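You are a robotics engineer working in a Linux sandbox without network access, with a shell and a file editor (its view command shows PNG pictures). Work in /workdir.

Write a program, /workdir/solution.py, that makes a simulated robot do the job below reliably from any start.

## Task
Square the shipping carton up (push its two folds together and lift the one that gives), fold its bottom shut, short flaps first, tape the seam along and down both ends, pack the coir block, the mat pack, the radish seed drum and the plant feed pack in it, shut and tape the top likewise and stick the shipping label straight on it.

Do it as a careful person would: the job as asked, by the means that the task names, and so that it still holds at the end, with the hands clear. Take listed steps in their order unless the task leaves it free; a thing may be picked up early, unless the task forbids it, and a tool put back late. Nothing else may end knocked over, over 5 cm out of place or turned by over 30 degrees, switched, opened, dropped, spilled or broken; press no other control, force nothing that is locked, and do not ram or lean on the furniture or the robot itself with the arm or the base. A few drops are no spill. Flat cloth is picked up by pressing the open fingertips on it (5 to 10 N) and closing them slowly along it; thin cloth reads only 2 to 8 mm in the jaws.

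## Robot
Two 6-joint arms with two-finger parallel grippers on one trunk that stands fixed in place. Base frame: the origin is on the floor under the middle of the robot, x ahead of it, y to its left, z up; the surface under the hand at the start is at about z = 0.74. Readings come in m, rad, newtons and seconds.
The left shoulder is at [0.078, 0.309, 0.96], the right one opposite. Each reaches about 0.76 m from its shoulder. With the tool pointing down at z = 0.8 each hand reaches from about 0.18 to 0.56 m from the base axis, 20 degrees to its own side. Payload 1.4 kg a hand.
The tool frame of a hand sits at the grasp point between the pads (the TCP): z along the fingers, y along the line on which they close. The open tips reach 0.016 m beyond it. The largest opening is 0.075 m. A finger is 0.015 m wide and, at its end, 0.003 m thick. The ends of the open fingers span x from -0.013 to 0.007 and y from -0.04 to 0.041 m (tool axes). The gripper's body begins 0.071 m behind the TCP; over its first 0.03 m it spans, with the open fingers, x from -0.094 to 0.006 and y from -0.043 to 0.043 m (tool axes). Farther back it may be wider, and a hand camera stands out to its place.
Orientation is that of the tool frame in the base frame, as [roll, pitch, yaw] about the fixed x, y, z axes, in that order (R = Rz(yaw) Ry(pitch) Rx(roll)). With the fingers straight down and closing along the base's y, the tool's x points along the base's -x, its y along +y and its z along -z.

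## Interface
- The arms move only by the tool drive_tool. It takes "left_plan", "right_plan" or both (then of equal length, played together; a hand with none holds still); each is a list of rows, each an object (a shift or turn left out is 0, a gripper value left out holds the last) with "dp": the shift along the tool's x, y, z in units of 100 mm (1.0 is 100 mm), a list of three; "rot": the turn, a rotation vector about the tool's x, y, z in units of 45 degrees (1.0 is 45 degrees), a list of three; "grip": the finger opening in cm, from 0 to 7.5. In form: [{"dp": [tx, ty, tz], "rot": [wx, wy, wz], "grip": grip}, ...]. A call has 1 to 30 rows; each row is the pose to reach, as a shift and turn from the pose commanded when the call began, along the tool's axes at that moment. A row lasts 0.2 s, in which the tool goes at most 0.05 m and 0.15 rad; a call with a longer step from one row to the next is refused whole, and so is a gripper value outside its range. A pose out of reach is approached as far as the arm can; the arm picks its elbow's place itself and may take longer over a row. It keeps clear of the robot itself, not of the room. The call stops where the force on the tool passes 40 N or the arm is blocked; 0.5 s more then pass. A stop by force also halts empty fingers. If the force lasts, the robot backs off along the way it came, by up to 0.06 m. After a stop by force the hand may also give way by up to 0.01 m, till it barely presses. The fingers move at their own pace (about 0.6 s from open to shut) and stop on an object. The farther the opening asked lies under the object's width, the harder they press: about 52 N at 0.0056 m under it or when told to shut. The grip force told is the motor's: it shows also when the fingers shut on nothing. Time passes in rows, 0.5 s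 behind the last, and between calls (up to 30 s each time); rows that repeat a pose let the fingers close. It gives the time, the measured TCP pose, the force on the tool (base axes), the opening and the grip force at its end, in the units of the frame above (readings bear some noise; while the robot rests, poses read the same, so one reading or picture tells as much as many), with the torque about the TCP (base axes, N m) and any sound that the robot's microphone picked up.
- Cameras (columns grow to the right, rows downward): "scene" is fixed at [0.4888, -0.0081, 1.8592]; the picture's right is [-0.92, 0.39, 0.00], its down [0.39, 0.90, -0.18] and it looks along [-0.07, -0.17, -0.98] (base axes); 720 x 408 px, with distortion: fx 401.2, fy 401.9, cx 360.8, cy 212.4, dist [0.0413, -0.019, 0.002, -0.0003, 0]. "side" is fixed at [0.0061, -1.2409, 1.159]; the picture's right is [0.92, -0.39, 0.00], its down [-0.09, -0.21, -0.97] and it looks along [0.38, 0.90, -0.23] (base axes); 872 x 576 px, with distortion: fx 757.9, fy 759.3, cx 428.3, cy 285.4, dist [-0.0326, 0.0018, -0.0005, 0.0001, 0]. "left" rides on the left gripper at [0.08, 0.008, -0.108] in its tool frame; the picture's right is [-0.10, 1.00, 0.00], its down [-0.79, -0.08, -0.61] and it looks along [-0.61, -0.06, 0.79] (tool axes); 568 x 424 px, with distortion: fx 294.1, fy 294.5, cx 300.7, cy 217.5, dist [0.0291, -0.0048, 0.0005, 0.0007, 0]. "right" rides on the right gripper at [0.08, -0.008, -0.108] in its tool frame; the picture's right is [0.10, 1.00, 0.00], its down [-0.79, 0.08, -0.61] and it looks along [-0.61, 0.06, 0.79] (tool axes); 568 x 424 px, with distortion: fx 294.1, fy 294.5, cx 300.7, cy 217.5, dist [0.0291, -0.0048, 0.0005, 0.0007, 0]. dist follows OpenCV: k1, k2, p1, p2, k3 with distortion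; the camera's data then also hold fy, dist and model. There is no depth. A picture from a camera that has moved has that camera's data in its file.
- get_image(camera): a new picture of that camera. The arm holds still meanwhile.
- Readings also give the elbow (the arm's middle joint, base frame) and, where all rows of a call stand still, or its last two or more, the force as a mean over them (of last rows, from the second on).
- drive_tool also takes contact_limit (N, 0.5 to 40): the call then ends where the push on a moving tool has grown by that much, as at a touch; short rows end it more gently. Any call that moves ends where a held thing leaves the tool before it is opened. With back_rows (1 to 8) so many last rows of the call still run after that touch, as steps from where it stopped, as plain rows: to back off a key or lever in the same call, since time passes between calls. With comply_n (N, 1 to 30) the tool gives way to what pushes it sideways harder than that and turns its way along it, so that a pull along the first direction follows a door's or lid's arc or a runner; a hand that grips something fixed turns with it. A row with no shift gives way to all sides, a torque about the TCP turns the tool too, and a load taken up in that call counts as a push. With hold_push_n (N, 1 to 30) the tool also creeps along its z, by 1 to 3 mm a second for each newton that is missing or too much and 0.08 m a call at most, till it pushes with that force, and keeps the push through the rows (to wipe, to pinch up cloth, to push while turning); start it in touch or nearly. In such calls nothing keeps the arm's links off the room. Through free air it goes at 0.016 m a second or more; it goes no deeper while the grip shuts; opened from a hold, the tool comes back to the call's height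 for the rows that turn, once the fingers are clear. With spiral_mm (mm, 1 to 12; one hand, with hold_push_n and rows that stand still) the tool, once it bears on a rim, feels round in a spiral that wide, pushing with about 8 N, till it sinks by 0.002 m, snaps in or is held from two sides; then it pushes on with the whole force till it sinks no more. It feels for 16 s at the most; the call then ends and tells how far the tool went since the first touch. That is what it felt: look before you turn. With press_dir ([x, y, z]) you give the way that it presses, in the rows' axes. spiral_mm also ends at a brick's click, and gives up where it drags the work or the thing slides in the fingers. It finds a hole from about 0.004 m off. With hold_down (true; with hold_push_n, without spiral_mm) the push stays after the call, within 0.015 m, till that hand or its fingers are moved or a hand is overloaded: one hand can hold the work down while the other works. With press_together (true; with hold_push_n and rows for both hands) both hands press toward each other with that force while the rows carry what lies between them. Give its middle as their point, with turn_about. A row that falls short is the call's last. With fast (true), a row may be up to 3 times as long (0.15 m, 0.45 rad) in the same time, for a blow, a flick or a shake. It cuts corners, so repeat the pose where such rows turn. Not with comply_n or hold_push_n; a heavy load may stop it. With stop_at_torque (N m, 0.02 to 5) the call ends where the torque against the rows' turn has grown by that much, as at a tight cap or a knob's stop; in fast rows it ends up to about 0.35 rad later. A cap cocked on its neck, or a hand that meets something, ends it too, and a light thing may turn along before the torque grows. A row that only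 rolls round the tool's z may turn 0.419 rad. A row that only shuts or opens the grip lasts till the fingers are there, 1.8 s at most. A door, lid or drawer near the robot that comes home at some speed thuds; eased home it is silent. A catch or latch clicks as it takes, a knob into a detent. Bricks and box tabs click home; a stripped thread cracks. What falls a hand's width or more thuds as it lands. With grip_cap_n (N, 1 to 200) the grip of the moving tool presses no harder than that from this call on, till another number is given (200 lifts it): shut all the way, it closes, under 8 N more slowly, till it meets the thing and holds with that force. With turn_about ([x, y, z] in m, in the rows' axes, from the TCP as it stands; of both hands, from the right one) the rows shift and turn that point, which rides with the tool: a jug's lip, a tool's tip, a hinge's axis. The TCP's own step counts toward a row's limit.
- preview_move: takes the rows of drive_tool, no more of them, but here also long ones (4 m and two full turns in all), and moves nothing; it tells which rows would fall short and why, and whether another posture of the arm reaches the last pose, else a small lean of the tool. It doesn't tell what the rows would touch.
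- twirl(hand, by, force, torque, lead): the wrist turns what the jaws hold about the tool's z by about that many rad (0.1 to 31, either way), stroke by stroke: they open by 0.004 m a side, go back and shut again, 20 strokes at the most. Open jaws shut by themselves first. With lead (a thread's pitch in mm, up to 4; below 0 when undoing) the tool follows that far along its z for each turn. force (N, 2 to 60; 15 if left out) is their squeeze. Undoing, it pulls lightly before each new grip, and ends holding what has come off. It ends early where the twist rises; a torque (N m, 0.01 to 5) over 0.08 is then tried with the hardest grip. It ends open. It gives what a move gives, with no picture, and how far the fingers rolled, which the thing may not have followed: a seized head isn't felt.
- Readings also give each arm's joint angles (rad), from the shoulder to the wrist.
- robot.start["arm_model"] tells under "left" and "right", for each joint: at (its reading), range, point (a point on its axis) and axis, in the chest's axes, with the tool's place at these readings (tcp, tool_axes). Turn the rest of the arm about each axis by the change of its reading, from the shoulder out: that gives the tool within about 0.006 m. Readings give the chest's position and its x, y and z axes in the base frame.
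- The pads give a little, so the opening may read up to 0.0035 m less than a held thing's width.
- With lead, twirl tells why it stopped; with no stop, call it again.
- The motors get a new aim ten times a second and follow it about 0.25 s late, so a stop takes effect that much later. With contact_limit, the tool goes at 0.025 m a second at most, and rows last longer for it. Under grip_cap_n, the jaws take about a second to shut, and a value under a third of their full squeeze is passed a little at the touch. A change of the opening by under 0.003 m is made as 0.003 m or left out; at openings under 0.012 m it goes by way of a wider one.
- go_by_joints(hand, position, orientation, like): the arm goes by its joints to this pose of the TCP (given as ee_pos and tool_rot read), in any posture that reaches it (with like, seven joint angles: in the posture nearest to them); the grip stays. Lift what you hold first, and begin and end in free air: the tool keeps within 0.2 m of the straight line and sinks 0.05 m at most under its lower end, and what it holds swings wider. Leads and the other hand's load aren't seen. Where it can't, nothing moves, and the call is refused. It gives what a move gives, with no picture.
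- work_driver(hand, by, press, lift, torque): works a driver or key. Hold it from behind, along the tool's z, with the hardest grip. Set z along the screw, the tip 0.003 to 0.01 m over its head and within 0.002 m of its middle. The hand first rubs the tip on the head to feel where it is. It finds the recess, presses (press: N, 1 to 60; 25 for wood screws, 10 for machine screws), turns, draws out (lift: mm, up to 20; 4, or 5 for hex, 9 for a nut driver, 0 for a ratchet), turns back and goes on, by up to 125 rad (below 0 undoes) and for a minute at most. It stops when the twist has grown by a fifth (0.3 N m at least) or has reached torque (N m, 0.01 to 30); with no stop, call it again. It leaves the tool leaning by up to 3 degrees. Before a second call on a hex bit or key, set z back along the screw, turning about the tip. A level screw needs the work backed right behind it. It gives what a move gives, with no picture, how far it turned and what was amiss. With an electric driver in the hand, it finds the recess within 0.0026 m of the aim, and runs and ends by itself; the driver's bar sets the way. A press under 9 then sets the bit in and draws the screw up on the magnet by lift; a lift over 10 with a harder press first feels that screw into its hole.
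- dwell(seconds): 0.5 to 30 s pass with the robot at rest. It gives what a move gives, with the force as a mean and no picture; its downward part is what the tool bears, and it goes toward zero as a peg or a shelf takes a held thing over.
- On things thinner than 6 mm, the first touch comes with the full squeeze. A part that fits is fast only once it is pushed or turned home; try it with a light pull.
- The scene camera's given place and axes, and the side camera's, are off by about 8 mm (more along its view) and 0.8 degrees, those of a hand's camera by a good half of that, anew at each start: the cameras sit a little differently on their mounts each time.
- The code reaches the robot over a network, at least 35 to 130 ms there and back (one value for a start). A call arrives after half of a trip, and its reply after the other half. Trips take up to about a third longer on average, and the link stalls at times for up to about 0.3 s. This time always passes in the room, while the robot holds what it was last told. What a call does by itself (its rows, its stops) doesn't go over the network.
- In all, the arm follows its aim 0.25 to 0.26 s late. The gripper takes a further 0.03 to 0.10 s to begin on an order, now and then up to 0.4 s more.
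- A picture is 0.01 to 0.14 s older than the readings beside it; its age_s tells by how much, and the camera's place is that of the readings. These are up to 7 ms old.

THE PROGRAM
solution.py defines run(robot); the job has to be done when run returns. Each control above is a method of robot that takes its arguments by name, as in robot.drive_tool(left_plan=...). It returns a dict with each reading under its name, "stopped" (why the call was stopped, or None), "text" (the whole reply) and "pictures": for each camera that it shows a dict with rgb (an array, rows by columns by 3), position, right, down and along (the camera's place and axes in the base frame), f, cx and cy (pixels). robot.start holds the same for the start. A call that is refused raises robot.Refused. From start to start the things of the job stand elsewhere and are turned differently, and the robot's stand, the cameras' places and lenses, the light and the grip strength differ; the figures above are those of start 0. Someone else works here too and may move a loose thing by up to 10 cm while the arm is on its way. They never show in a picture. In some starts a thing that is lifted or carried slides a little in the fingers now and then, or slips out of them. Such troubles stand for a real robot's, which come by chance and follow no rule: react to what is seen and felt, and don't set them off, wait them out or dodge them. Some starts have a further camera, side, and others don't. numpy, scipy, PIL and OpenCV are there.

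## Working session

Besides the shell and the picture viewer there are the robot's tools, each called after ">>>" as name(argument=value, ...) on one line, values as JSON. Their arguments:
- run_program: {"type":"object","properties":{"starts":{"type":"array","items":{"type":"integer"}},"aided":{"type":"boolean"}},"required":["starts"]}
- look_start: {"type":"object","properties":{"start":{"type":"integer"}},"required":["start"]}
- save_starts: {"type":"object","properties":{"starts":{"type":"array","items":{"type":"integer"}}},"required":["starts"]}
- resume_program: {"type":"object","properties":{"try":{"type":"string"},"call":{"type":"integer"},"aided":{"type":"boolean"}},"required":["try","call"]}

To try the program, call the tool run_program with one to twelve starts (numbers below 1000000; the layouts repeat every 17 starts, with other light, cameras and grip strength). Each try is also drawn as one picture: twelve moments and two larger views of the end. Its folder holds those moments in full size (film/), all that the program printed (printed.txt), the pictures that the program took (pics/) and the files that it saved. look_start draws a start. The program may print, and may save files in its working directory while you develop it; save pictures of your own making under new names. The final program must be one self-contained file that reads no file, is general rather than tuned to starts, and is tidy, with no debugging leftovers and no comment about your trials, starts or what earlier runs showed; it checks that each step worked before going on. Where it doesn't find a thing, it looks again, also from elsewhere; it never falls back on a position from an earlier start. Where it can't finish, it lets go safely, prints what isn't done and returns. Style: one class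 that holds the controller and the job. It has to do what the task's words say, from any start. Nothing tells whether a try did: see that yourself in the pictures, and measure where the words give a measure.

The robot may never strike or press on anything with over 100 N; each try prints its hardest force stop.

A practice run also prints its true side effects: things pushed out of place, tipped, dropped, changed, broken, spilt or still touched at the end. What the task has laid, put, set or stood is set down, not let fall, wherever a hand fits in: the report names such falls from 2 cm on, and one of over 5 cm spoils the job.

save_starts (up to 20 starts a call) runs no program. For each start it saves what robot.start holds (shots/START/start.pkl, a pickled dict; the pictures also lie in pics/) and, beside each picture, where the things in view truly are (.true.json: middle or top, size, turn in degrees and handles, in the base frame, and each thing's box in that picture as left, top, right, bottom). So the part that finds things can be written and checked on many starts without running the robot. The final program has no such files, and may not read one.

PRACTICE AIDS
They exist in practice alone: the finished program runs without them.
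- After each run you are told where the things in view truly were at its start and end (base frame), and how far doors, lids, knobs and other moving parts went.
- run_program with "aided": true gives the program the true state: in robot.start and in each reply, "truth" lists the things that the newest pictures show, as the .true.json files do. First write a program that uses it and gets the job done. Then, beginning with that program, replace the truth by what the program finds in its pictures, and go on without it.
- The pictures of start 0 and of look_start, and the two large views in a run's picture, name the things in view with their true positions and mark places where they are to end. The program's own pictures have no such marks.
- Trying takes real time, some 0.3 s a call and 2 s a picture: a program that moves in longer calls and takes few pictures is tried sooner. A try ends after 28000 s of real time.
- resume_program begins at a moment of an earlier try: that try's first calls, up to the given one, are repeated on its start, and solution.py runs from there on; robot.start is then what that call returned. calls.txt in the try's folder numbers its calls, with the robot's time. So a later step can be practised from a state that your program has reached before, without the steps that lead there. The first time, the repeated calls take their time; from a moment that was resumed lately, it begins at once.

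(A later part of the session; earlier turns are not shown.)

>>> run_program(starts=[75,78,87,88,89,90,92,93,94,95,96,97], aided=true)

```text
start 75: the program ran to its end; ended at 1357 s after 738 calls; force stops 0; side effects: none; picture: runs/107_start75/film.png
truly, at the start (base frame, m): shipping carton middle [0.336, 0.032, 0.741], turned -75.0 degrees; coir block middle [0.611, 0.342, 0.755], turned 72.0 degrees; shipping carton inside top [0.293, 0.021, 0.818], turned -75.0 degrees; mat pack middle [0.507, 0.211, 0.753], turned -90.0 degrees; radish seed drum middle [0.264, -0.3, 0.761], turned 65.0 degrees; plant feed pack middle [0.509, -0.249, 0.76], turned 119.0 degrees; shipping label middle [0.329, 0.335, 0.814], turned -88.0 degrees; shipping carton back wall middle [0.375, -0.112, 0.75], turned to 178.0 degrees (shut 90.0, open 0.0); shipping carton back bottom flap middle [0.289, -0.136, 0.75], turned to 0.0 degrees (shut 90.0, open 0.0); shipping carton right bottom flap middle [0.301, -0.164, 0.743], turned to -0.0 degrees (shut 90.0, open 0.0); shipping carton right wall middle [0.383, -0.142, 0.743], turned to 2.0 degrees (shut 90.0, open 0.0); shipping carton front bottom flap middle [0.251, 0.009, 0.741], turned to 0.0 degrees (shut 90.0, open 0.0); shipping carton back top flap middle [0.461, -0.089, 0.75], turned to 0.0 degrees (shut 90.0, open 0.0); shipping carton left bottom flap middle [0.246, 0.039, 0.747], turned to 0.0 degrees (shut 90.0, open 0.0); shipping carton left wall middle [0.328, 0.061, 0.747], turned to 2.0 degrees (shut 90.0, open 0.0); shipping carton right top flap middle [0.465, -0.119, 0.743], turned to -0.0 degrees (shut 90.0, open 0.0)
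truly, at the end (base frame, m): shipping carton middle [0.392, -0.103, 0.791], turned 156.0 degrees; shipping label middle [0.436, -0.015, 0.844], turned -113.0 degrees; label feeder middle [0.355, 0.336, 0.777], turned -89.0 degrees
truly, parts that move: shipping carton back wall turns from 90 (shut) to 0 (open) degrees: 178 at the start, 45 to 178 on the way, 90.9 at the end; shipping carton back bottom flap turns from 90 (shut) to 0 (open) degrees: 0 at the start, -9.4 to 90.6 on the way, 90.2 at the end; shipping carton right bottom flap turns from 90 (shut) to 0 (open) degrees: -0 at the start, -0 to 154.3 on the way, 89.7 at the end; shipping carton right wall turns from 90 (shut) to 0 (open) degrees: 2 at the start, 2 to 135 on the way, 89.1 at the end; shipping carton front bottom flap turns from 90 (shut) to 0 (open) degrees: 0 at the start, -2.1 to 90.8 on the way, 90 at the end; shipping carton back top flap turns from 90 (shut) to 0 (open) degrees: 0 at the start, -1.4 to 90.4 on the way, 90.3 at the end; shipping carton left bottom flap turns from 90 (shut) to 0 (open) degrees: 0 at the start, 0 to 156 on the way, 89.9 at the end; shipping carton left wall turns from 90 (shut) to 0 (open) degrees: 2 at the start, 2 to 135 on the way, 89.1 at the end
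While moving the mat pack aside: the mat pack is not in the fingers.
The carton is packed, taped and labelled.

start 78: the program ran to its end; ended at 1585 s after 832 calls; force stops 0; side effects: none; picture: runs/107_start78/film.png
truly, at the start (base frame, m): shipping carton middle [0.454, 0.058, 0.751], turned -65.0 degrees; coir block middle [0.481, 0.422, 0.765], turned -159.0 degrees; shipping carton inside top [0.414, 0.039, 0.828], turned -65.0 degrees; mat pack middle [0.27, 0.23, 0.763], turned -87.0 degrees; radish seed drum middle [0.658, 0.109, 0.771], turned 174.0 degrees; plant feed pack middle [0.705, -0.201, 0.77], turned -135.0 degrees; shipping label middle [0.261, 0.397, 0.824], turned -84.0 degrees; label feeder middle [0.287, 0.399, 0.787], turned -84.0 degrees; shipping carton left wall middle [0.441, 0.085, 0.758], turned to 2.0 degrees (shut 90.0, open 0.0); shipping carton left bottom flap middle [0.364, 0.049, 0.758], turned to 0.0 degrees (shut 90.0, open 0.0); shipping carton front bottom flap middle [0.373, 0.02, 0.751], turned to 0.0 degrees (shut 90.0, open 0.0); shipping carton left top flap middle [0.518, 0.121, 0.758], turned to 0.0 degrees (shut 90.0, open 0.0); shipping carton front top flap middle [0.535, 0.095, 0.751], turned to 0.0 degrees (shut 90.0, open 0.0); green tape gun middle [0.561, -0.379, 0.778], turned -4.0 degrees; shipping carton right bottom flap middle [0.453, -0.141, 0.754], turned to -0.0 degrees (shut 90.0, open 0.0); shipping carton back bottom flap middle [0.437, -0.115, 0.76], turned to 0.0 degrees (shut 90.0, open 0.0)
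truly, at the end (base frame, m): shipping carton middle [0.384, -0.101, 0.802], turned 156.0 degrees; shipping label middle [0.42, -0.017, 0.854], turned -114.0 degrees; label feeder middle [0.285, 0.431, 0.787], turned -85.0 degrees
truly, parts that move: shipping carton left wall turns from 90 (shut) to 0 (open) degrees: 2 at the start, 2 to 135 on the way, 90.5 at the end; shipping carton left bottom flap turns from 90 (shut) to 0 (open) degrees: 0 at the start, 0 to 156.5 on the way, 89.9 at the end; shipping carton front bottom flap turns from 90 (shut) to 0 (open) degrees: 0 at the start, -2 to 90.8 on the way, 90 at the end; shipping carton left top flap turns from 90 (shut) to 0 (open) degrees: 0 at the start, -1 to 140.7 on the way, 90.5 at the end; shipping carton front top flap turns from 90 (shut) to 0 (open) degrees: 0 at the start, -6.4 to 90.5 on the way, 90.3 at the end; shipping carton right bottom flap turns from 90 (shut) to 0 (open) degrees: -0 at the start, -0 to 152.5 on the way, 90 at the end; shipping carton back bottom flap turns from 90 (shut) to 0 (open) degrees: 0 at the start, -8.8 to 90.6 on the way, 90 at the end; shipping carton back wall turns from 90 (shut) to 0 (open) degrees: 178 at the start, 45 to 178 on the way, 89.5 at the end
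While moving the plant feed pack aside: the plant feed pack is not in the fingers.
The carton is packed, taped and labelled.

start 87: the program ran to its end; ended at 1575 s after 839 calls; force stops 0; side effects: none; picture: runs/107_start87/film.png
truly, at the start (base frame, m): shipping carton middle [0.337, -0.026, 0.735], turned -2.0 degrees; coir block middle [0.609, 0.208, 0.749], turned 57.0 degrees; shipping carton inside top [0.336, -0.07, 0.811], turned -2.0 degrees; mat pack middle [0.283, 0.182, 0.747], turned -163.0 degrees; radish seed drum middle [0.487, -0.256, 0.755], turned 141.0 degrees; plant feed pack middle [0.28, -0.238, 0.754], turned -122.0 degrees; shipping label middle [0.407, 0.359, 0.808], turned -80.0 degrees; shipping carton front bottom flap middle [0.334, -0.114, 0.735], turned to 0.0 degrees (shut 90.0, open 0.0); shipping carton left bottom flap middle [0.304, -0.109, 0.741], turned to 0.0 degrees (shut 90.0, open 0.0); shipping carton back bottom flap middle [0.484, -0.12, 0.744], turned to 0.0 degrees (shut 90.0, open 0.0); shipping carton left wall middle [0.307, -0.025, 0.741], turned to 2.0 degrees (shut 90.0, open 0.0); shipping carton left top flap middle [0.31, 0.06, 0.741], turned to 0.0 degrees (shut 90.0, open 0.0); shipping carton right bottom flap middle [0.514, -0.117, 0.737], turned to -0.0 degrees (shut 90.0, open 0.0); shipping carton front top flap middle [0.34, 0.063, 0.735], turned to 0.0 degrees (shut 90.0, open 0.0); shipping carton back wall middle [0.487, -0.031, 0.744], turned to 178.0 degrees (shut 90.0, open 0.0); shipping carton back top flap middle [0.49, 0.058, 0.744], turned to 0.0 degrees (shut 90.0, open 0.0)
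truly, at the end (base frame, m): shipping carton middle [0.408, -0.103, 0.785], turned 157.0 degrees; shipping label middle [0.45, -0.016, 0.838], turned -114.0 degrees; green tape gun middle [0.434, -0.47, 0.762], turned -4.0 degrees; label feeder middle [0.432, 0.364, 0.77], turned -80.0 degrees
truly, parts that move: shipping carton front bottom flap turns from 90 (shut) to 0 (open) degrees: 0 at the start, -2.2 to 90.5 on the way, 90 at the end; shipping carton left bottom flap turns from 90 (shut) to 0 (open) degrees: 0 at the start, 0 to 151.5 on the way, 89.7 at the end; shipping carton back bottom flap turns from 90 (shut) to 0 (open) degrees: 0 at the start, -10.2 to 90.5 on the way, 90.2 at the end; shipping carton left wall turns from 90 (shut) to 0 (open) degrees: 2 at the start, 2 to 135 on the way, 89.2 at the end; shipping carton left top flap turns from 90 (shut) to 0 (open) degrees: 0 at the start, -1.2 to 140.8 on the way, 90 at the end; shipping carton right bottom flap turns from 90 (shut) to 0 (open) degrees: -0 at the start, -0.1 to 152.2 on the way, 89.9 at the end; shipping carton front top flap turns from 90 (shut) to 0 (open) degrees: 0 at the start, -5.3 to 90.4 on the way, 90.2 at the end; shipping carton back wall turns from 90 (shut) to 0 (open) degrees: 178 at the start, 45 to 178 on the way, 90.8 at the end
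The carton is packed, taped and labelled.

start 88: the program ran to its end; ended at 1603 s after 873 calls; force stops 0; side effects: none; picture: runs/107_start88/film.png
truly, at the start (base frame, m): shipping carton middle [0.337, -0.103, 0.742], turned -90.0 degrees; coir block middle [0.51, 0.085, 0.756], turned -102.0 degrees; shipping carton inside top [0.292, -0.103, 0.819], turned -90.0 degrees; mat pack middle [0.366, 0.161, 0.754], turned -179.0 degrees; radish seed drum middle [0.584, -0.252, 0.762], turned -169.0 degrees; plant feed pack middle [0.593, -0.146, 0.761], turned 173.0 degrees; shipping label middle [0.383, 0.327, 0.816], turned -101.0 degrees; shipping carton left wall middle [0.337, -0.073, 0.749], turned to 2.0 degrees (shut 90.0, open 0.0); shipping carton back bottom flap middle [0.249, -0.253, 0.751], turned to 0.0 degrees (shut 90.0, open 0.0); shipping carton left bottom flap middle [0.252, -0.073, 0.749], turned to 0.0 degrees (shut 90.0, open 0.0); shipping carton back wall middle [0.338, -0.253, 0.751], turned to 178.0 degrees (shut 90.0, open 0.0); shipping carton left top flap middle [0.422, -0.072, 0.749], turned to 0.0 degrees (shut 90.0, open 0.0); shipping carton front bottom flap middle [0.248, -0.103, 0.742], turned to 0.0 degrees (shut 90.0, open 0.0); shipping carton right bottom flap middle [0.253, -0.283, 0.745], turned to -0.0 degrees (shut 90.0, open 0.0); label feeder middle [0.409, 0.322, 0.778], turned -101.0 degrees; shipping carton right wall middle [0.338, -0.283, 0.745], turned to 2.0 degrees (shut 90.0, open 0.0)
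truly, at the end (base frame, m): shipping carton middle [0.443, 0.037, 0.793], turned -24.0 degrees; shipping label middle [0.421, -0.018, 0.845], turned -113.0 degrees; label feeder middle [0.409, 0.322, 0.778], turned -100.0 degrees
truly, parts that move: shipping carton left wall turns from 90 (shut) to 0 (open) degrees: 2 at the start, 2 to 135 on the way, 88.8 at the end; shipping carton back bottom flap turns from 90 (shut) to 0 (open) degrees: 0 at the start, -9.2 to 90.5 on the way, 90 at the end; shipping carton left bottom flap turns from 90 (shut) to 0 (open) degrees: 0 at the start, 0 to 151.8 on the way, 89.9 at the end; shipping carton back wall turns from 90 (shut) to 0 (open) degrees: 178 at the start, 45 to 178 on the way, 91.2 at the end; shipping carton left top flap turns from 90 (shut) to 0 (open) degrees: 0 at the start, 0 to 143.6 on the way, 90 at the end; shipping carton front bottom flap turns from 90 (shut) to 0 (open) degrees: 0 at the start, -3.7 to 90.6 on the way, 90.1 at the end; shipping carton right bottom flap turns from 90 (shut) to 0 (open) degrees: -0 at the start, -0 to 153.4 on the way, 89.8 at the end; shipping carton right wall turns from 90 (shut) to 0 (open) degrees: 2 at the start, 2 to 135 on the way, 88.8 at the end
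While moving the coir block aside: a move was cut short: stopped in row 6 (left hand): the held thing left the tool; the commanded pose is now the measured one.
While moving the coir block aside: the coir block is not in the fingers.
While looking at the carton: the carton is not to be made out.
While standing the carton top up at -90 degrees: the flap is not in the fingers.
While packing the coir block: the coir block has moved.
The carton is packed, taped and labelled.

start 89: the program ran to its end; ended at 2793 s after 1556 calls; force stops 0; side effects: none; picture: runs/107_start89/film.png
truly, at the start (base frame, m): shipping carton middle [0.447, -0.131, 0.734], turned -108.0 degrees; coir block middle [0.65, 0.048, 0.748], turned 142.0 degrees; shipping carton inside top [0.404, -0.117, 0.811], turned -108.0 degrees; mat pack middle [0.449, 0.062, 0.746], turned 83.0 degrees; radish seed drum middle [0.666, -0.221, 0.754], turned -145.0 degrees; plant feed pack middle [0.347, -0.413, 0.753], turned 28.0 degrees; shipping label middle [0.567, 0.214, 0.807], turned -85.0 degrees; shipping carton back bottom flap middle [0.317, -0.247, 0.743], turned to 0.0 degrees (shut 90.0, open 0.0); shipping carton front bottom flap middle [0.362, -0.104, 0.734], turned to 0.0 degrees (shut 90.0, open 0.0); shipping carton left bottom flap middle [0.375, -0.076, 0.741], turned to 0.0 degrees (shut 90.0, open 0.0); shipping carton right bottom flap middle [0.312, -0.277, 0.737], turned to -0.0 degrees (shut 90.0, open 0.0); shipping carton back wall middle [0.402, -0.274, 0.743], turned to 178.0 degrees (shut 90.0, open 0.0); shipping carton left wall middle [0.456, -0.102, 0.741], turned to 2.0 degrees (shut 90.0, open 0.0); shipping carton right wall middle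 [0.392, -0.302, 0.737], turned to 2.0 degrees (shut 90.0, open 0.0); shipping carton back top flap middle [0.486, -0.3, 0.743], turned to 0.0 degrees (shut 90.0, open 0.0); shipping carton front top flap middle [0.531, -0.157, 0.734], turned to 0.0 degrees (shut 90.0, open 0.0)
truly, at the end (base frame, m): shipping carton middle [0.223, -0.129, 0.784], turned 58.0 degrees; coir block middle [0.434, 0.2, 0.748], turned 165.0 degrees; shipping carton inside top [0.289, -0.17, 0.74], turned 58.0 degrees; mat pack middle [0.317, -0.108, 0.754], turned 149.0 degrees; radish seed drum middle [0.513, -0.471, 0.754], turned -169.0 degrees; plant feed pack middle [0.322, -0.521, 0.753], turned 51.0 degrees; shipping label middle [0.567, 0.214, 0.807], turned -85.0 degrees; shipping carton left top flap middle [0.233, -0.257, 0.869], turned to 0.0 degrees (shut 90.0, open 0.0); shipping carton left wall middle [0.233, -0.257, 0.784], turned to 87.6 degrees (shut 90.0, open 0.0); green tape gun middle [0.444, -0.612, 0.761], turned 30.0 degrees
truly, parts that move: shipping carton back bottom flap turns from 90 (shut) to 0 (open) degrees: 0 at the start, -9 to 90.6 on the way, 90.3 at the end; shipping carton front bottom flap turns from 90 (shut) to 0 (open) degrees: 0 at the start, -2.2 to 90.5 on the way, 90.3 at the end; shipping carton left bottom flap turns from 90 (shut) to 0 (open) degrees: 0 at the start, 0 to 156.9 on the way, 92.4 at the end; shipping carton right bottom flap turns from 90 (shut) to 0 (open) degrees: -0 at the start, -0 to 153 on the way, 90 at the end; shipping carton back wall turns from 90 (shut) to 0 (open) degrees: 178 at the start, 45 to 178 on the way, 92.4 at the end; shipping carton left wall turns from 90 (shut) to 0 (open) degrees: 2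 at the start, 2 to 135 on the way, 87.6 at the end; shipping carton right wall turns from 90 (shut) to 0 (open) degrees: 2 at the start, 2 to 135 on the way, 87.6 at the end; shipping carton back top flap turns from 90 (shut) to 0 (open) degrees: 0 at the start, 0 to 3.4 on the way, 0.8 at the end
While taping the bottom: the gun is not where it was.
While standing the carton bottom up at -90 degrees: the carton has moved.
While standing the carton bottom up at -90 degrees: the carton has moved.
While standing the carton bottom up at -90 degrees: the carton has moved.
While standing the carton bottom up at -90 degrees: the carton has moved.
While standing the carton bottom up at -90 degrees: the flap is not in the fingers.
While standing the carton bottom up at -90 degrees: the carton has moved.
While standing the carton bottom up at -90 degrees: the carton has moved.
While standing the carton bottom up at -90 degrees: the carton has moved.
While standing the carton bottom up at -24 degrees: the carton has moved.
While standing the carton bottom up at -24 degrees: the carton has moved.
While standing the carton bottom up at -24 degrees: the flap is not in the fingers.
While standing the carton bottom up at -24 degrees: the carton has moved.
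While standing the carton bottom up at -24 degrees: the flap is not in the fingers.
While standing the carton bottom up at -24 degrees: the flap is not in the fingers.
While standing the carton bottom up at -24 degrees: the flap is not in the fingers.
While standing the carton bottom up at -24 degrees: the carton has moved.
While standing the carton bottom up at -24 degrees: the carton has moved.
While standing the carton bottom up at -24 degrees: the carton has moved.
While standing the carton bottom up at -24 degrees: the flap is not in the fingers.
While taping the bottom: the gun is not where it was.
While taping the bottom: the gun is not where it was.
While taping the bottom: the gun is not where it was.
While taping the bottom: the gun is not where it was.
While packing the coir block: the carton has moved.
While looking at the carton: the carton is not to be made out.
While looking at the carton: the carton is not to be made out.
While looking at the carton: the carton is not to be made out.
Stopped, because looking at the carton does not work. Not done: packing the coir block, packing the radish seed drum, packing the plant feed pack, the top, the label.

start 90: the program ran to its end; ended at 1516 s after 815 calls; force stops 0; side effects: plant feed pack was let fall 2 cm into its place; picture: runs/107_start90/film.png
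truly, at the start (base frame, m): shipping carton middle [0.406, 0.003, 0.749], turned -92.0 degrees; coir block middle [0.597, 0.152, 0.763], turned 82.0 degrees; shipping carton inside top [0.361, 0.005, 0.826], turned -92.0 degrees; mat pack middle [0.628, 0.032, 0.761], turned -19.0 degrees; radish seed drum middle [0.606, -0.323, 0.769], turned 131.0 degrees; plant feed pack middle [0.614, -0.239, 0.768], turned -28.0 degrees; shipping label middle [0.417, 0.313, 0.822], turned -92.0 degrees; shipping carton left bottom flap middle [0.322, 0.037, 0.755], turned to 0.0 degrees (shut 90.0, open 0.0); shipping carton left wall middle [0.407, 0.033, 0.755], turned to 2.0 degrees (shut 90.0, open 0.0); shipping carton front bottom flap middle [0.317, 0.007, 0.749], turned to 0.0 degrees (shut 90.0, open 0.0); shipping carton left top flap middle [0.492, 0.03, 0.755], turned to 0.0 degrees (shut 90.0, open 0.0); label feeder middle [0.443, 0.312, 0.785], turned -92.0 degrees; shipping carton front top flap middle [0.494, 0.0, 0.749], turned to 0.0 degrees (shut 90.0, open 0.0); green tape gun middle [0.447, -0.461, 0.776], turned 2.0 degrees; shipping carton back bottom flap middle [0.311, -0.143, 0.758], turned to 0.0 degrees (shut 90.0, open 0.0); shipping carton back wall middle [0.4, -0.147, 0.758], turned to 178.0 degrees (shut 90.0, open 0.0)
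truly, at the end (base frame, m): shipping carton middle [0.396, -0.102, 0.8], turned 158.0 degrees; shipping label middle [0.431, -0.01, 0.852], turned -112.0 degrees; label feeder middle [0.443, 0.312, 0.785], turned -92.0 degrees
truly, parts that move: shipping carton left bottom flap turns from 90 (shut) to 0 (open) degrees: 0 at the start, 0 to 154.1 on the way, 89.7 at the end; shipping carton left wall turns from 90 (shut) to 0 (open) degrees: 2 at the start, 2 to 135 on the way, 88.7 at the end; shipping carton front bottom flap turns from 90 (shut) to 0 (open) degrees: 0 at the start, -3 to 90.7 on the way, 90 at the end; shipping carton left top flap turns from 90 (shut) to 0 (open) degrees: 0 at the start, -1 to 140.8 on the way, 90 at the end; shipping carton front top flap turns from 90 (shut) to 0 (open) degrees: 0 at the start, -4.6 to 90.4 on the way, 90.3 at the end; shipping carton back bottom flap turns from 90 (shut) to 0 (open) degrees: 0 at the start, -8.8 to 90.4 on the way, 90 at the end; shipping carton back wall turns from 90 (shut) to 0 (open) degrees: 178 at the start, 45 to 178 on the way, 91.3 at the end; shipping carton right bottom flap turns from 90 (shut) to 0 (open) degrees: -0 at the start, -0 to 153.6 on the way, 89.8 at the end
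The carton is packed, taped and labelled.

start 92: the program ran to its end; ended at 1373 s after 729 calls; force stops 0; side effects: none; picture: runs/107_start92/film.png
truly, at the start (base frame, m): shipping carton middle [0.336, 0.032, 0.741], turned -75.0 degrees; coir block middle [0.611, 0.341, 0.755], turned 72.0 degrees; shipping carton inside top [0.293, 0.021, 0.817], turned -75.0 degrees; mat pack middle [0.508, 0.211, 0.753], turned -90.0 degrees; radish seed drum middle [0.264, -0.3, 0.761], turned 65.0 degrees; plant feed pack middle [0.509, -0.249, 0.76], turned 119.0 degrees; shipping label middle [0.329, 0.335, 0.814], turned -88.0 degrees; shipping carton left top flap middle [0.411, 0.083, 0.747], turned to 0.0 degrees (shut 90.0, open 0.0); shipping carton left wall middle [0.328, 0.061, 0.747], turned to 2.0 degrees (shut 90.0, open 0.0); label feeder middle [0.355, 0.336, 0.776], turned -88.0 degrees; shipping carton front top flap middle [0.422, 0.055, 0.741], turned to 0.0 degrees (shut 90.0, open 0.0); shipping carton back bottom flap middle [0.289, -0.136, 0.75], turned to 0.0 degrees (shut 90.0, open 0.0); shipping carton front bottom flap middle [0.251, 0.009, 0.741], turned to 0.0 degrees (shut 90.0, open 0.0); shipping carton left bottom flap middle [0.246, 0.039, 0.747], turned to 0.0 degrees (shut 90.0, open 0.0); shipping carton back wall middle [0.375, -0.113, 0.75], turned to 178.0 degrees (shut 90.0, open 0.0); shipping carton right bottom flap middle [0.301, -0.164, 0.743], turned to -0.0 degrees (shut 90.0, open 0.0)
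truly, at the end (base frame, m): shipping carton middle [0.395, -0.102, 0.791], turned 157.0 degrees; shipping label middle [0.432, -0.014, 0.844], turned -113.0 degrees; label feeder middle [0.355, 0.336, 0.776], turned -89.0 degrees
truly, parts that move: shipping carton left top flap turns from 90 (shut) to 0 (open) degrees: 0 at the start, 0 to 140.7 on the way, 90 at the end; shipping carton left wall turns from 90 (shut) to 0 (open) degrees: 2 at the start, 2 to 135 on the way, 90.6 at the end; shipping carton front top flap turns from 90 (shut) to 0 (open) degrees: 0 at the start, -4.1 to 90.4 on the way, 90.2 at the end; shipping carton back bottom flap turns from 90 (shut) to 0 (open) degrees: 0 at the start, -9.9 to 90.6 on the way, 90.2 at the end; shipping carton front bottom flap turns from 90 (shut) to 0 (open) degrees: 0 at the start, -3 to 90.7 on the way, 90 at the end; shipping carton left bottom flap turns from 90 (shut) to 0 (open) degrees: 0 at the start, 0 to 154.2 on the way, 89.9 at the end; shipping carton back wall turns from 90 (shut) to 0 (open) degrees: 178 at the start, 45 to 178 on the way, 89.4 at the end; shipping carton right bottom flap turns from 90 (shut) to 0 (open) degrees: -0 at the start, -0 to 152.8 on the way, 89.9 at the end
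The carton is packed, taped and labelled.

start 93: the program ran to its end; ended at 1726 s after 853 calls; force stops 0; side effects: none; picture: runs/107_start93/film.png
truly, at the start (base frame, m): coir block middle [0.431, 0.532, 0.751], turned -144.0 degrees; shipping carton inside top [0.253, 0.173, 0.813], turned -21.0 degrees; mat pack middle [0.404, 0.379, 0.749], turned -22.0 degrees; radish seed drum middle [0.364, -0.094, 0.757], turned -155.0 degrees; plant feed pack middle [0.538, 0.054, 0.756], turned -157.0 degrees; shipping label middle [0.134, 0.546, 0.81], turned -23.0 degrees; shipping carton left top flap middle [0.271, 0.305, 0.743], turned to 0.0 degrees (shut 90.0, open 0.0); shipping carton front top flap middle [0.3, 0.297, 0.737], turned to 0.0 degrees (shut 90.0, open 0.0); shipping carton front bottom flap middle [0.237, 0.131, 0.737], turned to 0.0 degrees (shut 90.0, open 0.0); shipping carton back bottom flap middle [0.377, 0.078, 0.746], turned to 0.0 degrees (shut 90.0, open 0.0); shipping carton left bottom flap middle [0.21, 0.146, 0.743], turned to 0.0 degrees (shut 90.0, open 0.0); shipping carton right bottom flap middle [0.407, 0.071, 0.739], turned to -0.0 degrees (shut 90.0, open 0.0); shipping carton left wall middle [0.241, 0.225, 0.743], turned to 2.0 degrees (shut 90.0, open 0.0); shipping carton back wall middle [0.409, 0.161, 0.746], turned to 178.0 degrees (shut 90.0, open 0.0); shipping carton back top flap middle [0.441, 0.244, 0.746], turned to 0.0 degrees (shut 90.0, open 0.0); shipping carton right wall middle [0.437, 0.15, 0.739], turned to 2.0 degrees (shut 90.0, open 0.0)
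truly, at the end (base frame, m): shipping carton middle [0.43, 0.106, 0.787], turned -14.0 degrees; shipping label middle [0.42, 0.051, 0.84], turned -104.0 degrees; label feeder middle [0.107, 0.586, 0.772], turned -24.0 degrees
truly, parts that move: shipping carton left top flap turns from 90 (shut) to 0 (open) degrees: 0 at the start, -0.1 to 146 on the way, 91.3 at the end; shipping carton front top flap turns from 90 (shut) to 0 (open) degrees: 0 at the start, -1.4 to 90.5 on the way, 90.4 at the end; shipping carton front bottom flap turns from 90 (shut) to 0 (open) degrees: 0 at the start, -2.1 to 90.8 on the way, 90 at the end; shipping carton back bottom flap turns from 90 (shut) to 0 (open) degrees: 0 at the start, -6 to 90.8 on the way, 90 at the end; shipping carton left bottom flap turns from 90 (shut) to 0 (open) degrees: 0 at the start, 0 to 150.6 on the way, 89.9 at the end; shipping carton right bottom flap turns from 90 (shut) to 0 (open) degrees: -0 at the start, -0.1 to 154.7 on the way, 89.7 at the end; shipping carton left wall turns from 90 (shut) to 0 (open) degrees: 2 at the start, 2 to 135 on the way, 90 at the end; shipping carton back wall turns from 90 (shut) to 0 (open) degrees: 178 at the start, 45 to 178 on the way, 90 at the end
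While moving the radish seed drum aside: the radish seed drum is not where it was.
The carton is packed, taped and labelled.

start 94: the program ran to its end; ended at 1776 s after 916 calls; force stops 0; side effects: none; picture: runs/107_start94/film.png
truly, at the start (base frame, m): shipping carton middle [0.466, 0.202, 0.746], turned 38.0 degrees; coir block middle [0.593, 0.511, 0.76], turned 117.0 degrees; shipping carton inside top [0.493, 0.166, 0.823], turned 38.0 degrees; mat pack middle [0.355, 0.364, 0.758], turned 120.0 degrees; radish seed drum middle [0.515, -0.126, 0.766], turned -91.0 degrees; plant feed pack middle [0.504, -0.009, 0.765], turned 162.0 degrees; shipping label middle [0.386, 0.53, 0.82], turned -81.0 degrees; shipping carton left top flap middle [0.39, 0.251, 0.753], turned to 0.0 degrees (shut 90.0, open 0.0); shipping carton front top flap middle [0.412, 0.272, 0.746], turned to 0.0 degrees (shut 90.0, open 0.0); label feeder middle [0.412, 0.534, 0.782], turned -81.0 degrees; shipping carton back top flap middle [0.531, 0.363, 0.755], turned to 0.0 degrees (shut 90.0, open 0.0); shipping carton left wall middle [0.442, 0.183, 0.753], turned to 2.0 degrees (shut 90.0, open 0.0); shipping carton back wall middle [0.585, 0.293, 0.755], turned to 178.0 degrees (shut 90.0, open 0.0); shipping carton left bottom flap middle [0.494, 0.116, 0.753], turned to 0.0 degrees (shut 90.0, open 0.0); shipping carton front bottom flap middle [0.52, 0.131, 0.746], turned to 0.0 degrees (shut 90.0, open 0.0); shipping carton back bottom flap middle [0.639, 0.223, 0.755], turned to 0.0 degrees (shut 90.0, open 0.0)
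truly, at the end (base frame, m): shipping carton middle [0.45, 0.037, 0.797], turned -24.0 degrees; shipping label middle [0.432, -0.016, 0.849], turned -115.0 degrees; label feeder middle [0.412, 0.534, 0.782], turned -81.0 degrees
truly, parts that move: shipping carton left top flap turns from 90 (shut) to 0 (open) degrees: 0 at the start, 0 to 143.7 on the way, 91.6 at the end; shipping carton front top flap turns from 90 (shut) to 0 (open) degrees: 0 at the start, -1.4 to 90.5 on the way, 90.4 at the end; shipping carton back top flap turns from 90 (shut) to 0 (open) degrees: 0 at the start, -5.9 to 90.5 on the way, 90.4 at the end; shipping carton left wall turns from 90 (shut) to 0 (open) degrees: 2 at the start, 2 to 135 on the way, 89.6 at the end; shipping carton back wall turns from 90 (shut) to 0 (open) degrees: 178 at the start, 45 to 178 on the way, 90.4 at the end; shipping carton left bottom flap turns from 90 (shut) to 0 (open) degrees: 0 at the start, 0 to 152.3 on the way, 89.9 at the end; shipping carton front bottom flap turns from 90 (shut) to 0 (open) degrees: 0 at the start, -2.3 to 90.5 on the way, 90 at the end; shipping carton back bottom flap turns from 90 (shut) to 0 (open) degrees: 0 at the start, -7 to 90.6 on the way, 90 at the end
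While laying the tape gun ready: a move was cut short: stopped in row 5 (right hand): the held thing left the tool; the commanded pose is now the measured one.
While putting the tape gun back: a move was cut short: stopped in row 6 (right hand): the held thing left the tool; the commanded pose is now the measured one.
The carton is packed, taped and labelled.

start 95: the program ran to its end; ended at 1366 s after 758 calls; force stops 0; side effects: none; picture: runs/107_start95/film.png
truly, at the start (base frame, m): shipping carton middle [0.454, 0.058, 0.738], turned -65.0 degrees; coir block middle [0.481, 0.422, 0.752], turned -159.0 degrees; shipping carton inside top [0.414, 0.039, 0.815], turned -65.0 degrees; mat pack middle [0.27, 0.23, 0.75], turned -87.0 degrees; radish seed drum middle [0.658, 0.109, 0.758], turned 174.0 degrees; plant feed pack middle [0.705, -0.201, 0.757], turned -135.0 degrees; shipping label middle [0.261, 0.397, 0.812], turned -84.0 degrees; label feeder middle [0.287, 0.399, 0.774], turned -84.0 degrees; shipping carton front bottom flap middle [0.373, 0.02, 0.738], turned to 0.0 degrees (shut 90.0, open 0.0); shipping carton left bottom flap middle [0.364, 0.049, 0.745], turned to 0.0 degrees (shut 90.0, open 0.0); shipping carton back bottom flap middle [0.437, -0.116, 0.747], turned to 0.0 degrees (shut 90.0, open 0.0); shipping carton right bottom flap middle [0.453, -0.141, 0.741], turned to -0.0 degrees (shut 90.0, open 0.0); shipping carton left wall middle [0.441, 0.085, 0.745], turned to 2.0 degrees (shut 90.0, open 0.0); shipping carton back wall middle [0.517, -0.078, 0.747], turned to 178.0 degrees (shut 90.0, open 0.0); shipping carton right wall middle [0.53, -0.106, 0.741], turned to 2.0 degrees (shut 90.0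, open 0.0); shipping carton left top flap middle [0.518, 0.121, 0.745], turned to 0.0 degrees (shut 90.0, open 0.0)
truly, at the end (base frame, m): shipping carton middle [0.385, -0.101, 0.789], turned 156.0 degrees; shipping label middle [0.413, -0.019, 0.841], turned -115.0 degrees; label feeder middle [0.287, 0.399, 0.774], turned -84.0 degrees
truly, parts that move: shipping carton front bottom flap turns from 90 (shut) to 0 (open) degrees: 0 at the start, -2.1 to 90.8 on the way, 90 at the end; shipping carton left bottom flap turns from 90 (shut) to 0 (open) degrees: 0 at the start, 0 to 152.7 on the way, 89.7 at the end; shipping carton back bottom flap turns from 90 (shut) to 0 (open) degrees: 0 at the start, -12.8 to 90.7 on the way, 90.2 at the end; shipping carton right bottom flap turns from 90 (shut) to 0 (open) degrees: -0 at the start, -0 to 153.3 on the way, 89.7 at the end; shipping carton left wall turns from 90 (shut) to 0 (open) degrees: 2 at the start, 2 to 135 on the way, 89.3 at the end; shipping carton back wall turns from 90 (shut) to 0 (open) degrees: 178 at the start, 45 to 178 on the way, 90.7 at the end; shipping carton right wall turns from 90 (shut) to 0 (open) degrees: 2 at the start, 2 to 135 on the way, 89.3 at the end; shipping carton left top flap turns from 90 (shut) to 0 (open) degrees: 0 at the start, -0.5 to 140.7 on the way, 90.4 at the end
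The carton is packed, taped and labelled.

start 96: the program ran to its end; ended at 1430 s after 799 calls; force stops 0; side effects: none; picture: runs/107_start96/film.png
truly, at the start (base frame, m): shipping carton middle [0.398, -0.073, 0.751], turned -132.0 degrees; coir block middle [0.34, 0.179, 0.765], turned -96.0 degrees; shipping carton inside top [0.365, -0.043, 0.828], turned -132.0 degrees; mat pack middle [0.524, 0.149, 0.763], turned -40.0 degrees; radish seed drum middle [0.464, -0.282, 0.771], turned 155.0 degrees; plant feed pack middle [0.544, -0.352, 0.77], turned 170.0 degrees; shipping label middle [0.566, 0.276, 0.824], turned -75.0 degrees; green tape gun middle [0.286, -0.514, 0.778], turned 14.0 degrees; shipping carton right top flap middle [0.339, -0.264, 0.754], turned to -0.0 degrees (shut 90.0, open 0.0); shipping carton back top flap middle [0.363, -0.244, 0.76], turned to 0.0 degrees (shut 90.0, open 0.0); shipping carton right wall middle [0.276, -0.207, 0.754], turned to 2.0 degrees (shut 90.0, open 0.0); shipping carton back wall middle [0.297, -0.184, 0.76], turned to 178.0 degrees (shut 90.0, open 0.0); shipping carton right bottom flap middle [0.214, -0.149, 0.754], turned to -0.0 degrees (shut 90.0, open 0.0); shipping carton back bottom flap middle [0.231, -0.125, 0.76], turned to 0.0 degrees (shut 90.0, open 0.0); label feeder middle [0.591, 0.283, 0.787], turned -75.0 degrees
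truly, at the end (base frame, m): shipping carton middle [0.389, -0.105, 0.802], turned 157.0 degrees; shipping label middle [0.435, -0.012, 0.854], turned -113.0 degrees; green tape gun middle [0.298, -0.513, 0.778], turned 13.0 degrees
truly, parts that move: shipping carton right top flap turns from 90 (shut) to 0 (open) degrees: -0 at the start, -0 to 142.5 on the way, 90 at the end; shipping carton back top flap turns from 90 (shut) to 0 (open) degrees: 0 at the start, -1.4 to 90.4 on the way, 90.3 at the end; shipping carton right wall turns from 90 (shut) to 0 (open) degrees: 2 at the start, 2 to 135 on the way, 90.3 at the end; shipping carton back wall turns from 90 (shut) to 0 (open) degrees: 178 at the start, 45 to 178 on the way, 89.7 at the end; shipping carton right bottom flap turns from 90 (shut) to 0 (open) degrees: -0 at the start, -0 to 151.8 on the way, 89.9 at the end; shipping carton back bottom flap turns from 90 (shut) to 0 (open) degrees: 0 at the start, -9.6 to 90.5 on the way, 90 at the end; shipping carton front bottom flap turns from 90 (shut) to 0 (open) degrees: 0 at the start, -2.4 to 90.5 on the way, 90 at the end; shipping carton left bottom flap turns from 90 (shut) to 0 (open) degrees: 0 at the start, 0 to 152.4 on the way, 89.9 at the end
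While packing the coir block: a move was cut short: stopped in row 5 (left hand): the held thing left the tool; the commanded pose is now the measured one.
While packing the coir block: a move was cut short: stopped in row 6 (left hand): the held thing left the tool; the commanded pose is now the measured one.
The carton is packed, taped and labelled.

start 97: the program ran to its end; ended at 1349 s after 759 calls; force stops 0; side effects: none; picture: runs/107_start97/film.png
truly, at the start (base frame, m): shipping carton middle [0.415, -0.01, 0.741], turned -89.0 degrees; coir block middle [0.475, 0.163, 0.755], turned -179.0 degrees; shipping carton inside top [0.371, -0.011, 0.818], turned -89.0 degrees; mat pack middle [0.62, 0.004, 0.753], turned 102.0 degrees; radish seed drum middle [0.506, -0.35, 0.761], turned 34.0 degrees; plant feed pack middle [0.653, -0.276, 0.76], turned 137.0 degrees; shipping label middle [0.408, 0.3, 0.814], turned -89.0 degrees; shipping carton left bottom flap middle [0.33, 0.018, 0.748], turned to 0.0 degrees (shut 90.0, open 0.0); shipping carton back bottom flap middle [0.33, -0.162, 0.75], turned to 0.0 degrees (shut 90.0, open 0.0); shipping carton front bottom flap middle [0.326, -0.012, 0.741], turned to 0.0 degrees (shut 90.0, open 0.0); shipping carton back wall middle [0.418, -0.16, 0.75], turned to 178.0 degrees (shut 90.0, open 0.0); shipping carton left wall middle [0.415, 0.02, 0.748], turned to 2.0 degrees (shut 90.0, open 0.0); shipping carton back top flap middle [0.507, -0.158, 0.75], turned to 0.0 degrees (shut 90.0, open 0.0); shipping carton left top flap middle [0.499, 0.022, 0.748], turned to 0.0 degrees (shut 90.0, open 0.0); shipping carton front top flap middle [0.504, -0.008, 0.741], turned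 to 0.0 degrees (shut 90.0, open 0.0); label feeder middle [0.434, 0.3, 0.777], turned -89.0 degrees
truly, at the end (base frame, m): shipping carton middle [0.388, -0.097, 0.792], turned 156.0 degrees; shipping label middle [0.425, -0.011, 0.844], turned -115.0 degrees
truly, parts that move: shipping carton left bottom flap turns from 90 (shut) to 0 (open) degrees: 0 at the start, 0 to 156 on the way, 89.9 at the end; shipping carton back bottom flap turns from 90 (shut) to 0 (open) degrees: 0 at the start, -9.3 to 90.9 on the way, 90 at the end; shipping carton front bottom flap turns from 90 (shut) to 0 (open) degrees: 0 at the start, -2.1 to 91 on the way, 90 at the end; shipping carton back wall turns from 90 (shut) to 0 (open) degrees: 178 at the start, 45 to 178 on the way, 89.9 at the end; shipping carton left wall turns from 90 (shut) to 0 (open) degrees: 2 at the start, 2 to 135 on the way, 90.1 at the end; shipping carton back top flap turns from 90 (shut) to 0 (open) degrees: 0 at the start, -1.4 to 90.4 on the way, 90.3 at the end; shipping carton left top flap turns from 90 (shut) to 0 (open) degrees: 0 at the start, 0 to 140.6 on the way, 90 at the end; shipping carton front top flap turns from 90 (shut) to 0 (open) degrees: 0 at the start, -4.9 to 90.4 on the way, 90.3 at the end
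The carton is packed, taped and labelled.
```

```bash
cd /workdir && cp -r src old/src107; grep -n "^>>\|TROUBLE\|   carton\|confirm\|guesses\|check tape\|^==" runs/107_start89/log.txt | sed -n 20,95p | cut -c1-210
```

```text
184:   carton 0.91/415 at 423,-203,743 y-108 w3 0,0,0,0 0,0,0,0 err -1,0,4 max 5
192:== 192 laying the tape gun ready
195:>> squaring the carton
198:   confirm 0.98/314 at 425,-202,742 y-108 w3 0,0,0,0 0,0,0,0 err 1,0,3 max 4
235:   carton 0.79/476 at 460,-114,815 y-107 w93 0,0,-1,1 0,3,0,1 err -1,-1,4 max 5
244:== 232 squaring the carton
247:>> standing the carton bottom up at -90 degrees
251:   confirm 0.74/314 at 460,-113,814 y-107 w92 0,1,-1,1 -2,0,0,0 err -2,0,3 max 3
271:   carton 0.77/580 at 399,-51,861 y-120 w91 0,1,0,1 0,2,0,0 err -1,-2,2 max 3
281:== 255 standing the carton bottom up at -90 degrees
283:>> standing the carton bottom up at -90 degrees
287:   confirm 0.85/445 at 399,-49,862 y-119 w91 1,0,0,1 -2,2,1,0 err -1,0,3 max 3
306:   guesses [0.73, 0.16, 0.73, 0.73] 0.728
307:   carton 0.73/670 at 425,-33,861 y-90 w88 0,1,-2,0 -1,1,0,-1 err -1,-2,2 max 3
316:== 277 standing the carton bottom up at -90 degrees
318:>> folding the bottom's short flaps
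321:   confirm 0.65/453 at 426,-31,861 y-91 w89 1,2,-4,-1 -1,0,-2,-1 err 0,0,2 max 2
355:   carton 0.75/545 at 425,-34,862 y-90 w89 95,94,-1,0 -1,0,1,0 err 1,0,3 max 3
364:== 304 folding the bottom's short flaps
366:>> standing the carton bottom up at -24 degrees
370:   confirm 0.76/329 at 425,-34,863 y-90 w88 95,92,0,0 -1,0,0,0 err 1,0,4 max 4
389:   guesses [0.73, 0.16, 0.73, 0.73] 0.733
390:   carton 0.73/576 at 425,-23,863 y-23 w88 96,90,0,2 0,0,1,1 err 0,2,4 max 4
399:== 326 standing the carton bottom up at -24 degrees
401:>> folding the bottom's long flaps
404:   confirm 0.72/475 at 423,-22,864 y-23 w86 96,89,0,0 0,-3,1,1 err -2,3,5 max 5
425:   carton 0.81/469 at 425,-22,863 y-21 w91 96,89,55,54 0,0,2,0 err 0,0,4 max 4
435:== 349 folding the bottom's long flaps
437:>> taping the bottom
439:   confirm None
441:TROUBLE the gun is not where it was tape:2183 take_gun:1611 confirm:1294
452:   carton 0.70/534 at 420,-21,863 y-21 w92 95,-56,57,55 2,1,3,1 err -5,0,4 max 5
471:== 381 taping the bottom
473:>> setting the carton straight
477:   confirm 0.61/414 at 420,-22,864 y-21 w91 95,-55,59,54 2,2,3,-1 err -5,0,5 max 6
491:   guesses [0.7, 0.69, 0.7, 0.7] 0.7
492:   carton 0.70/547 at 431,-31,863 y-23 w93 96,-56,55,54 1,2,1,0 err -3,0,4 max 4
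502:== 403 setting the carton straight
504:>> setting the carton straight
508:   confirm 0.60/406 at 429,-31,864 y-23 w92 95,-60,57,54 2,4,0,-1 err -5,0,5 max 5
523:   guesses [0.7, 0.7, 0.7, 0.7] 0.697
524:   carton 0.70/542 at 428,-29,863 y-23 w94 96,-56,55,55 1,1,1,1 err -4,1,4 max 5
534:== 425 setting the carton straight
536:>> standing the carton bottom up at -90 degrees
542:   confirm 0.49/300 at 425,-18,864 y-23 w92 95,-56,56,54 1,3,0,1 err 1,-2,5 max 6
543:TROUBLE the carton has moved carry_carton:1439 confirm:1284
554:   guesses [0.68, 0.68, 0.68, 0.68] 0.684
555:   carton 0.68/530 at 420,-15,863 y-23 w89 96,-56,54,54 1,2,2,1 err -4,0,4 max 5
565:== 446 standing the carton bottom up at -90 degrees
567:>> standing the carton bottom up at -90 degrees
572:   confirm 0.16/313 at 433,-3,863 y-22 w95 96,-56,55,55 1,2,2,1 err 11,-12,4 max 24
573:TROUBLE the carton has moved carry_carton:1439 confirm:1284
586:   guesses [0.69, 0.69, 0.69, 0.69] 0.691
587:   carton 0.69/515 at 419,11,864 y-25 w88 95,-56,56,55 1,0,1,1 err -3,1,5 max 5
597:== 467 standing the carton bottom up at -90 degrees
599:>> standing the carton bottom up at -90 degrees
604:   confirm 0.46/269 at 417,23,863 y-27 w90 95,-56,58,53 1,0,0,1 err -3,1,4 max 4
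605:TROUBLE the carton has moved carry_carton:1439 confirm:1284
616:   guesses [0.67, 0.67, 0.67, 0.67] 0.672
617:   carton 0.67/515 at 417,23,864 y-26 w87 95,-56,57,55 1,0,0,2 err -3,1,5 max 5
626:== 488 standing the carton bottom up at -90 degrees
628:>> standing the carton bottom up at -90 degrees
633:   confirm 0.28/299 at 425,38,862 y-25 w86 95,-56,58,59 1,0,0,2 err -9,3,3 max 10
634:TROUBLE the carton has moved carry_carton:1439 confirm:1284
648:   guesses [0.62, 0.62, 0.62, 0.62, 0.06, 0.36, 0.33] 0.622
649:   carton 0.62/539 at 431,37,864 y-25 w88 95,-56,58,56 1,0,1,2 err -4,2,5 max 5
658:== 509 standing the carton bottom up at -90 degrees
660:>> standing the carton bottom up at -90 degrees
666:   confirm 0.48/285 at 433,41,865 y-26 w88 95,-56,63,57 1,-1,1,2 err -3,1,6 max 6
671:TROUBLE the flap is not in the fingers carry_carton:1443
687:   guesses [0.15, 0.15, 0.64, 0.64, 0.05, 0.12, 0.41] 0.645
688:   carton 0.65/513 at 459,77,863 y-19 w87 95,-56,56,55 0,0,1,2 err -3,0,4 max 4
698:== 532 standing the carton bottom up at -90 degrees
700:>> standing the carton bottom up at -90 degrees
705:   confirm 0.37/266 at 466,86,863 y-16 w91 95,-56,59,54 0,1,2,2 err -2,-2,4 max 5
706:TROUBLE the carton has moved carry_carton:1439 confirm:1284
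```

```bash
cd /workdir && sed -n 437,471p runs/107_start89/log.txt | cut -c1-200; grep -n "^>>\|TROUBLE" runs/107_start89/log.txt | tail -22 | cut -c1-150
```

```text
>> taping the bottom
 350 663s R 389,-663,824 e-1,0,-1 r0 F-6,10,1 g59
   confirm None
   spot gun 0.63/1.0 NO err 3,-3,4 3
TROUBLE the gun is not where it was tape:2183 take_gun:1611 confirm:1294
 354 666s L 346,119,1025 e-1,2,-1 r0 F6,-2,4 g0 R 389,-664,823 e0,0,0 r0 F-6,11,1 g59
 355 667s L 345,119,1024 e-2,3,-1 r1 F7,-3,3 g15
 356 669s L 346,118,1064 e0,2,-1 r1 F0,-2,-5 g15
 357 670s L 345,119,1063 e-1,1,-2 r1 F-9,1,-6 g15 R 388,-664,823 e-1,-1,0 r0 F-6,10,0 g59
 358 671s R 388,-664,823 e-1,0,0 r0 F-7,12,0 g59
 359 673s R 387,-662,857 e-1,1,-6 r1 F0,1,-4 g59
 360 676s L 317,389,1021 e1,-1,3 r1 F4,0,4 g15
 361 680s R 317,-395,1035 e-1,0,3 r1 F3,-3,4 g59
 362 683s L 349,112,1017 e-2,1,-4 r2 F-7,2,-4 g0
 363 686s R 356,-156,1000 e0,-1,-3 r1 F-7,0,-3 g0
   carton 0.70/534 at 420,-21,863 y-21 w92 95,-56,57,55 2,1,3,1 err -5,0,4 max 5
   spot gun 0.36/1.0 NO err 27,4,4 5
   spot gun 0.36/1.0 NO err 27,4,4 5
   spot coir 0.45/0.1 NO err -64,-22,4 80
   spot coir 0.51/0.9 NO err 0,-1,4 1
   spot mat  0.53/0.6 NO err 19,-30,4 -87
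   spot mat  0.53/0.6 NO err 19,-30,4 -87
   spot radi 0.94/1.0 err 0,-4,4 0
   spot plan 0.51/1.0 NO err 11,-1,4 1
   spot plan 0.51/1.0 NO err 11,-1,4 1
 369 696s L 130,554,1017 e-2,0,3 r1 F1,4,3 g0
 370 700s R 125,-573,1032 e0,2,2 r0 F2,-3,4 g0
   spot gun 0.44/0.2 NO err 608,728,4 -72
 372 703s R 288,-575,971 e0,0,-2 r1 F-6,6,-4 g0
   spot gun 0.69/1.0 NO err 5,0,4 -1
 375 706s R 313,-488,958 e-1,1,0 r0 F7,-5,1 g0
   spot gun 0.71/1.0 NO err 5,-1,4 -1
 378 710s R 163,-560,958 e1,2,0 r0 F2,-6,3 g0
   spot gun 0.81/1.0 err 3,-3,4 -1
== 381 taping the bottom
1250:>> taping the bottom
1364:>> taping the bottom
1369:TROUBLE the gun is not where it was tape:2183 take_gun:1611 confirm:1294
1401:>> taping the bottom
1513:>> taping the bottom
1517:TROUBLE the gun is not where it was tape:2183 take_gun:1611 confirm:1294
1549:>> taping the bottom
1660:>> taping the bottom
1664:TROUBLE the gun is not where it was tape:2183 take_gun:1611 confirm:1294
1696:>> taping the bottom
1808:>> taping the bottom
1812:TROUBLE the gun is not where it was tape:2183 take_gun:1611 confirm:1294
1844:>> taping the bottom
1957:>> tipping the carton onto its end
1989:>> tipping the carton onto its bottom
2022:>> standing the carton top up at -90 degrees
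2058:>> packing the mat pack
2094:>> packing the coir block
2114:TROUBLE the carton has moved pack:2009 lower_in:2016 confirm:1284
2133:TROUBLE the carton is not to be made out observe:1266 find_carton:1255
2146:TROUBLE the carton is not to be made out observe:1266 find_carton:1255
2159:TROUBLE the carton is not to be made out observe:1266 find_carton:1255
```

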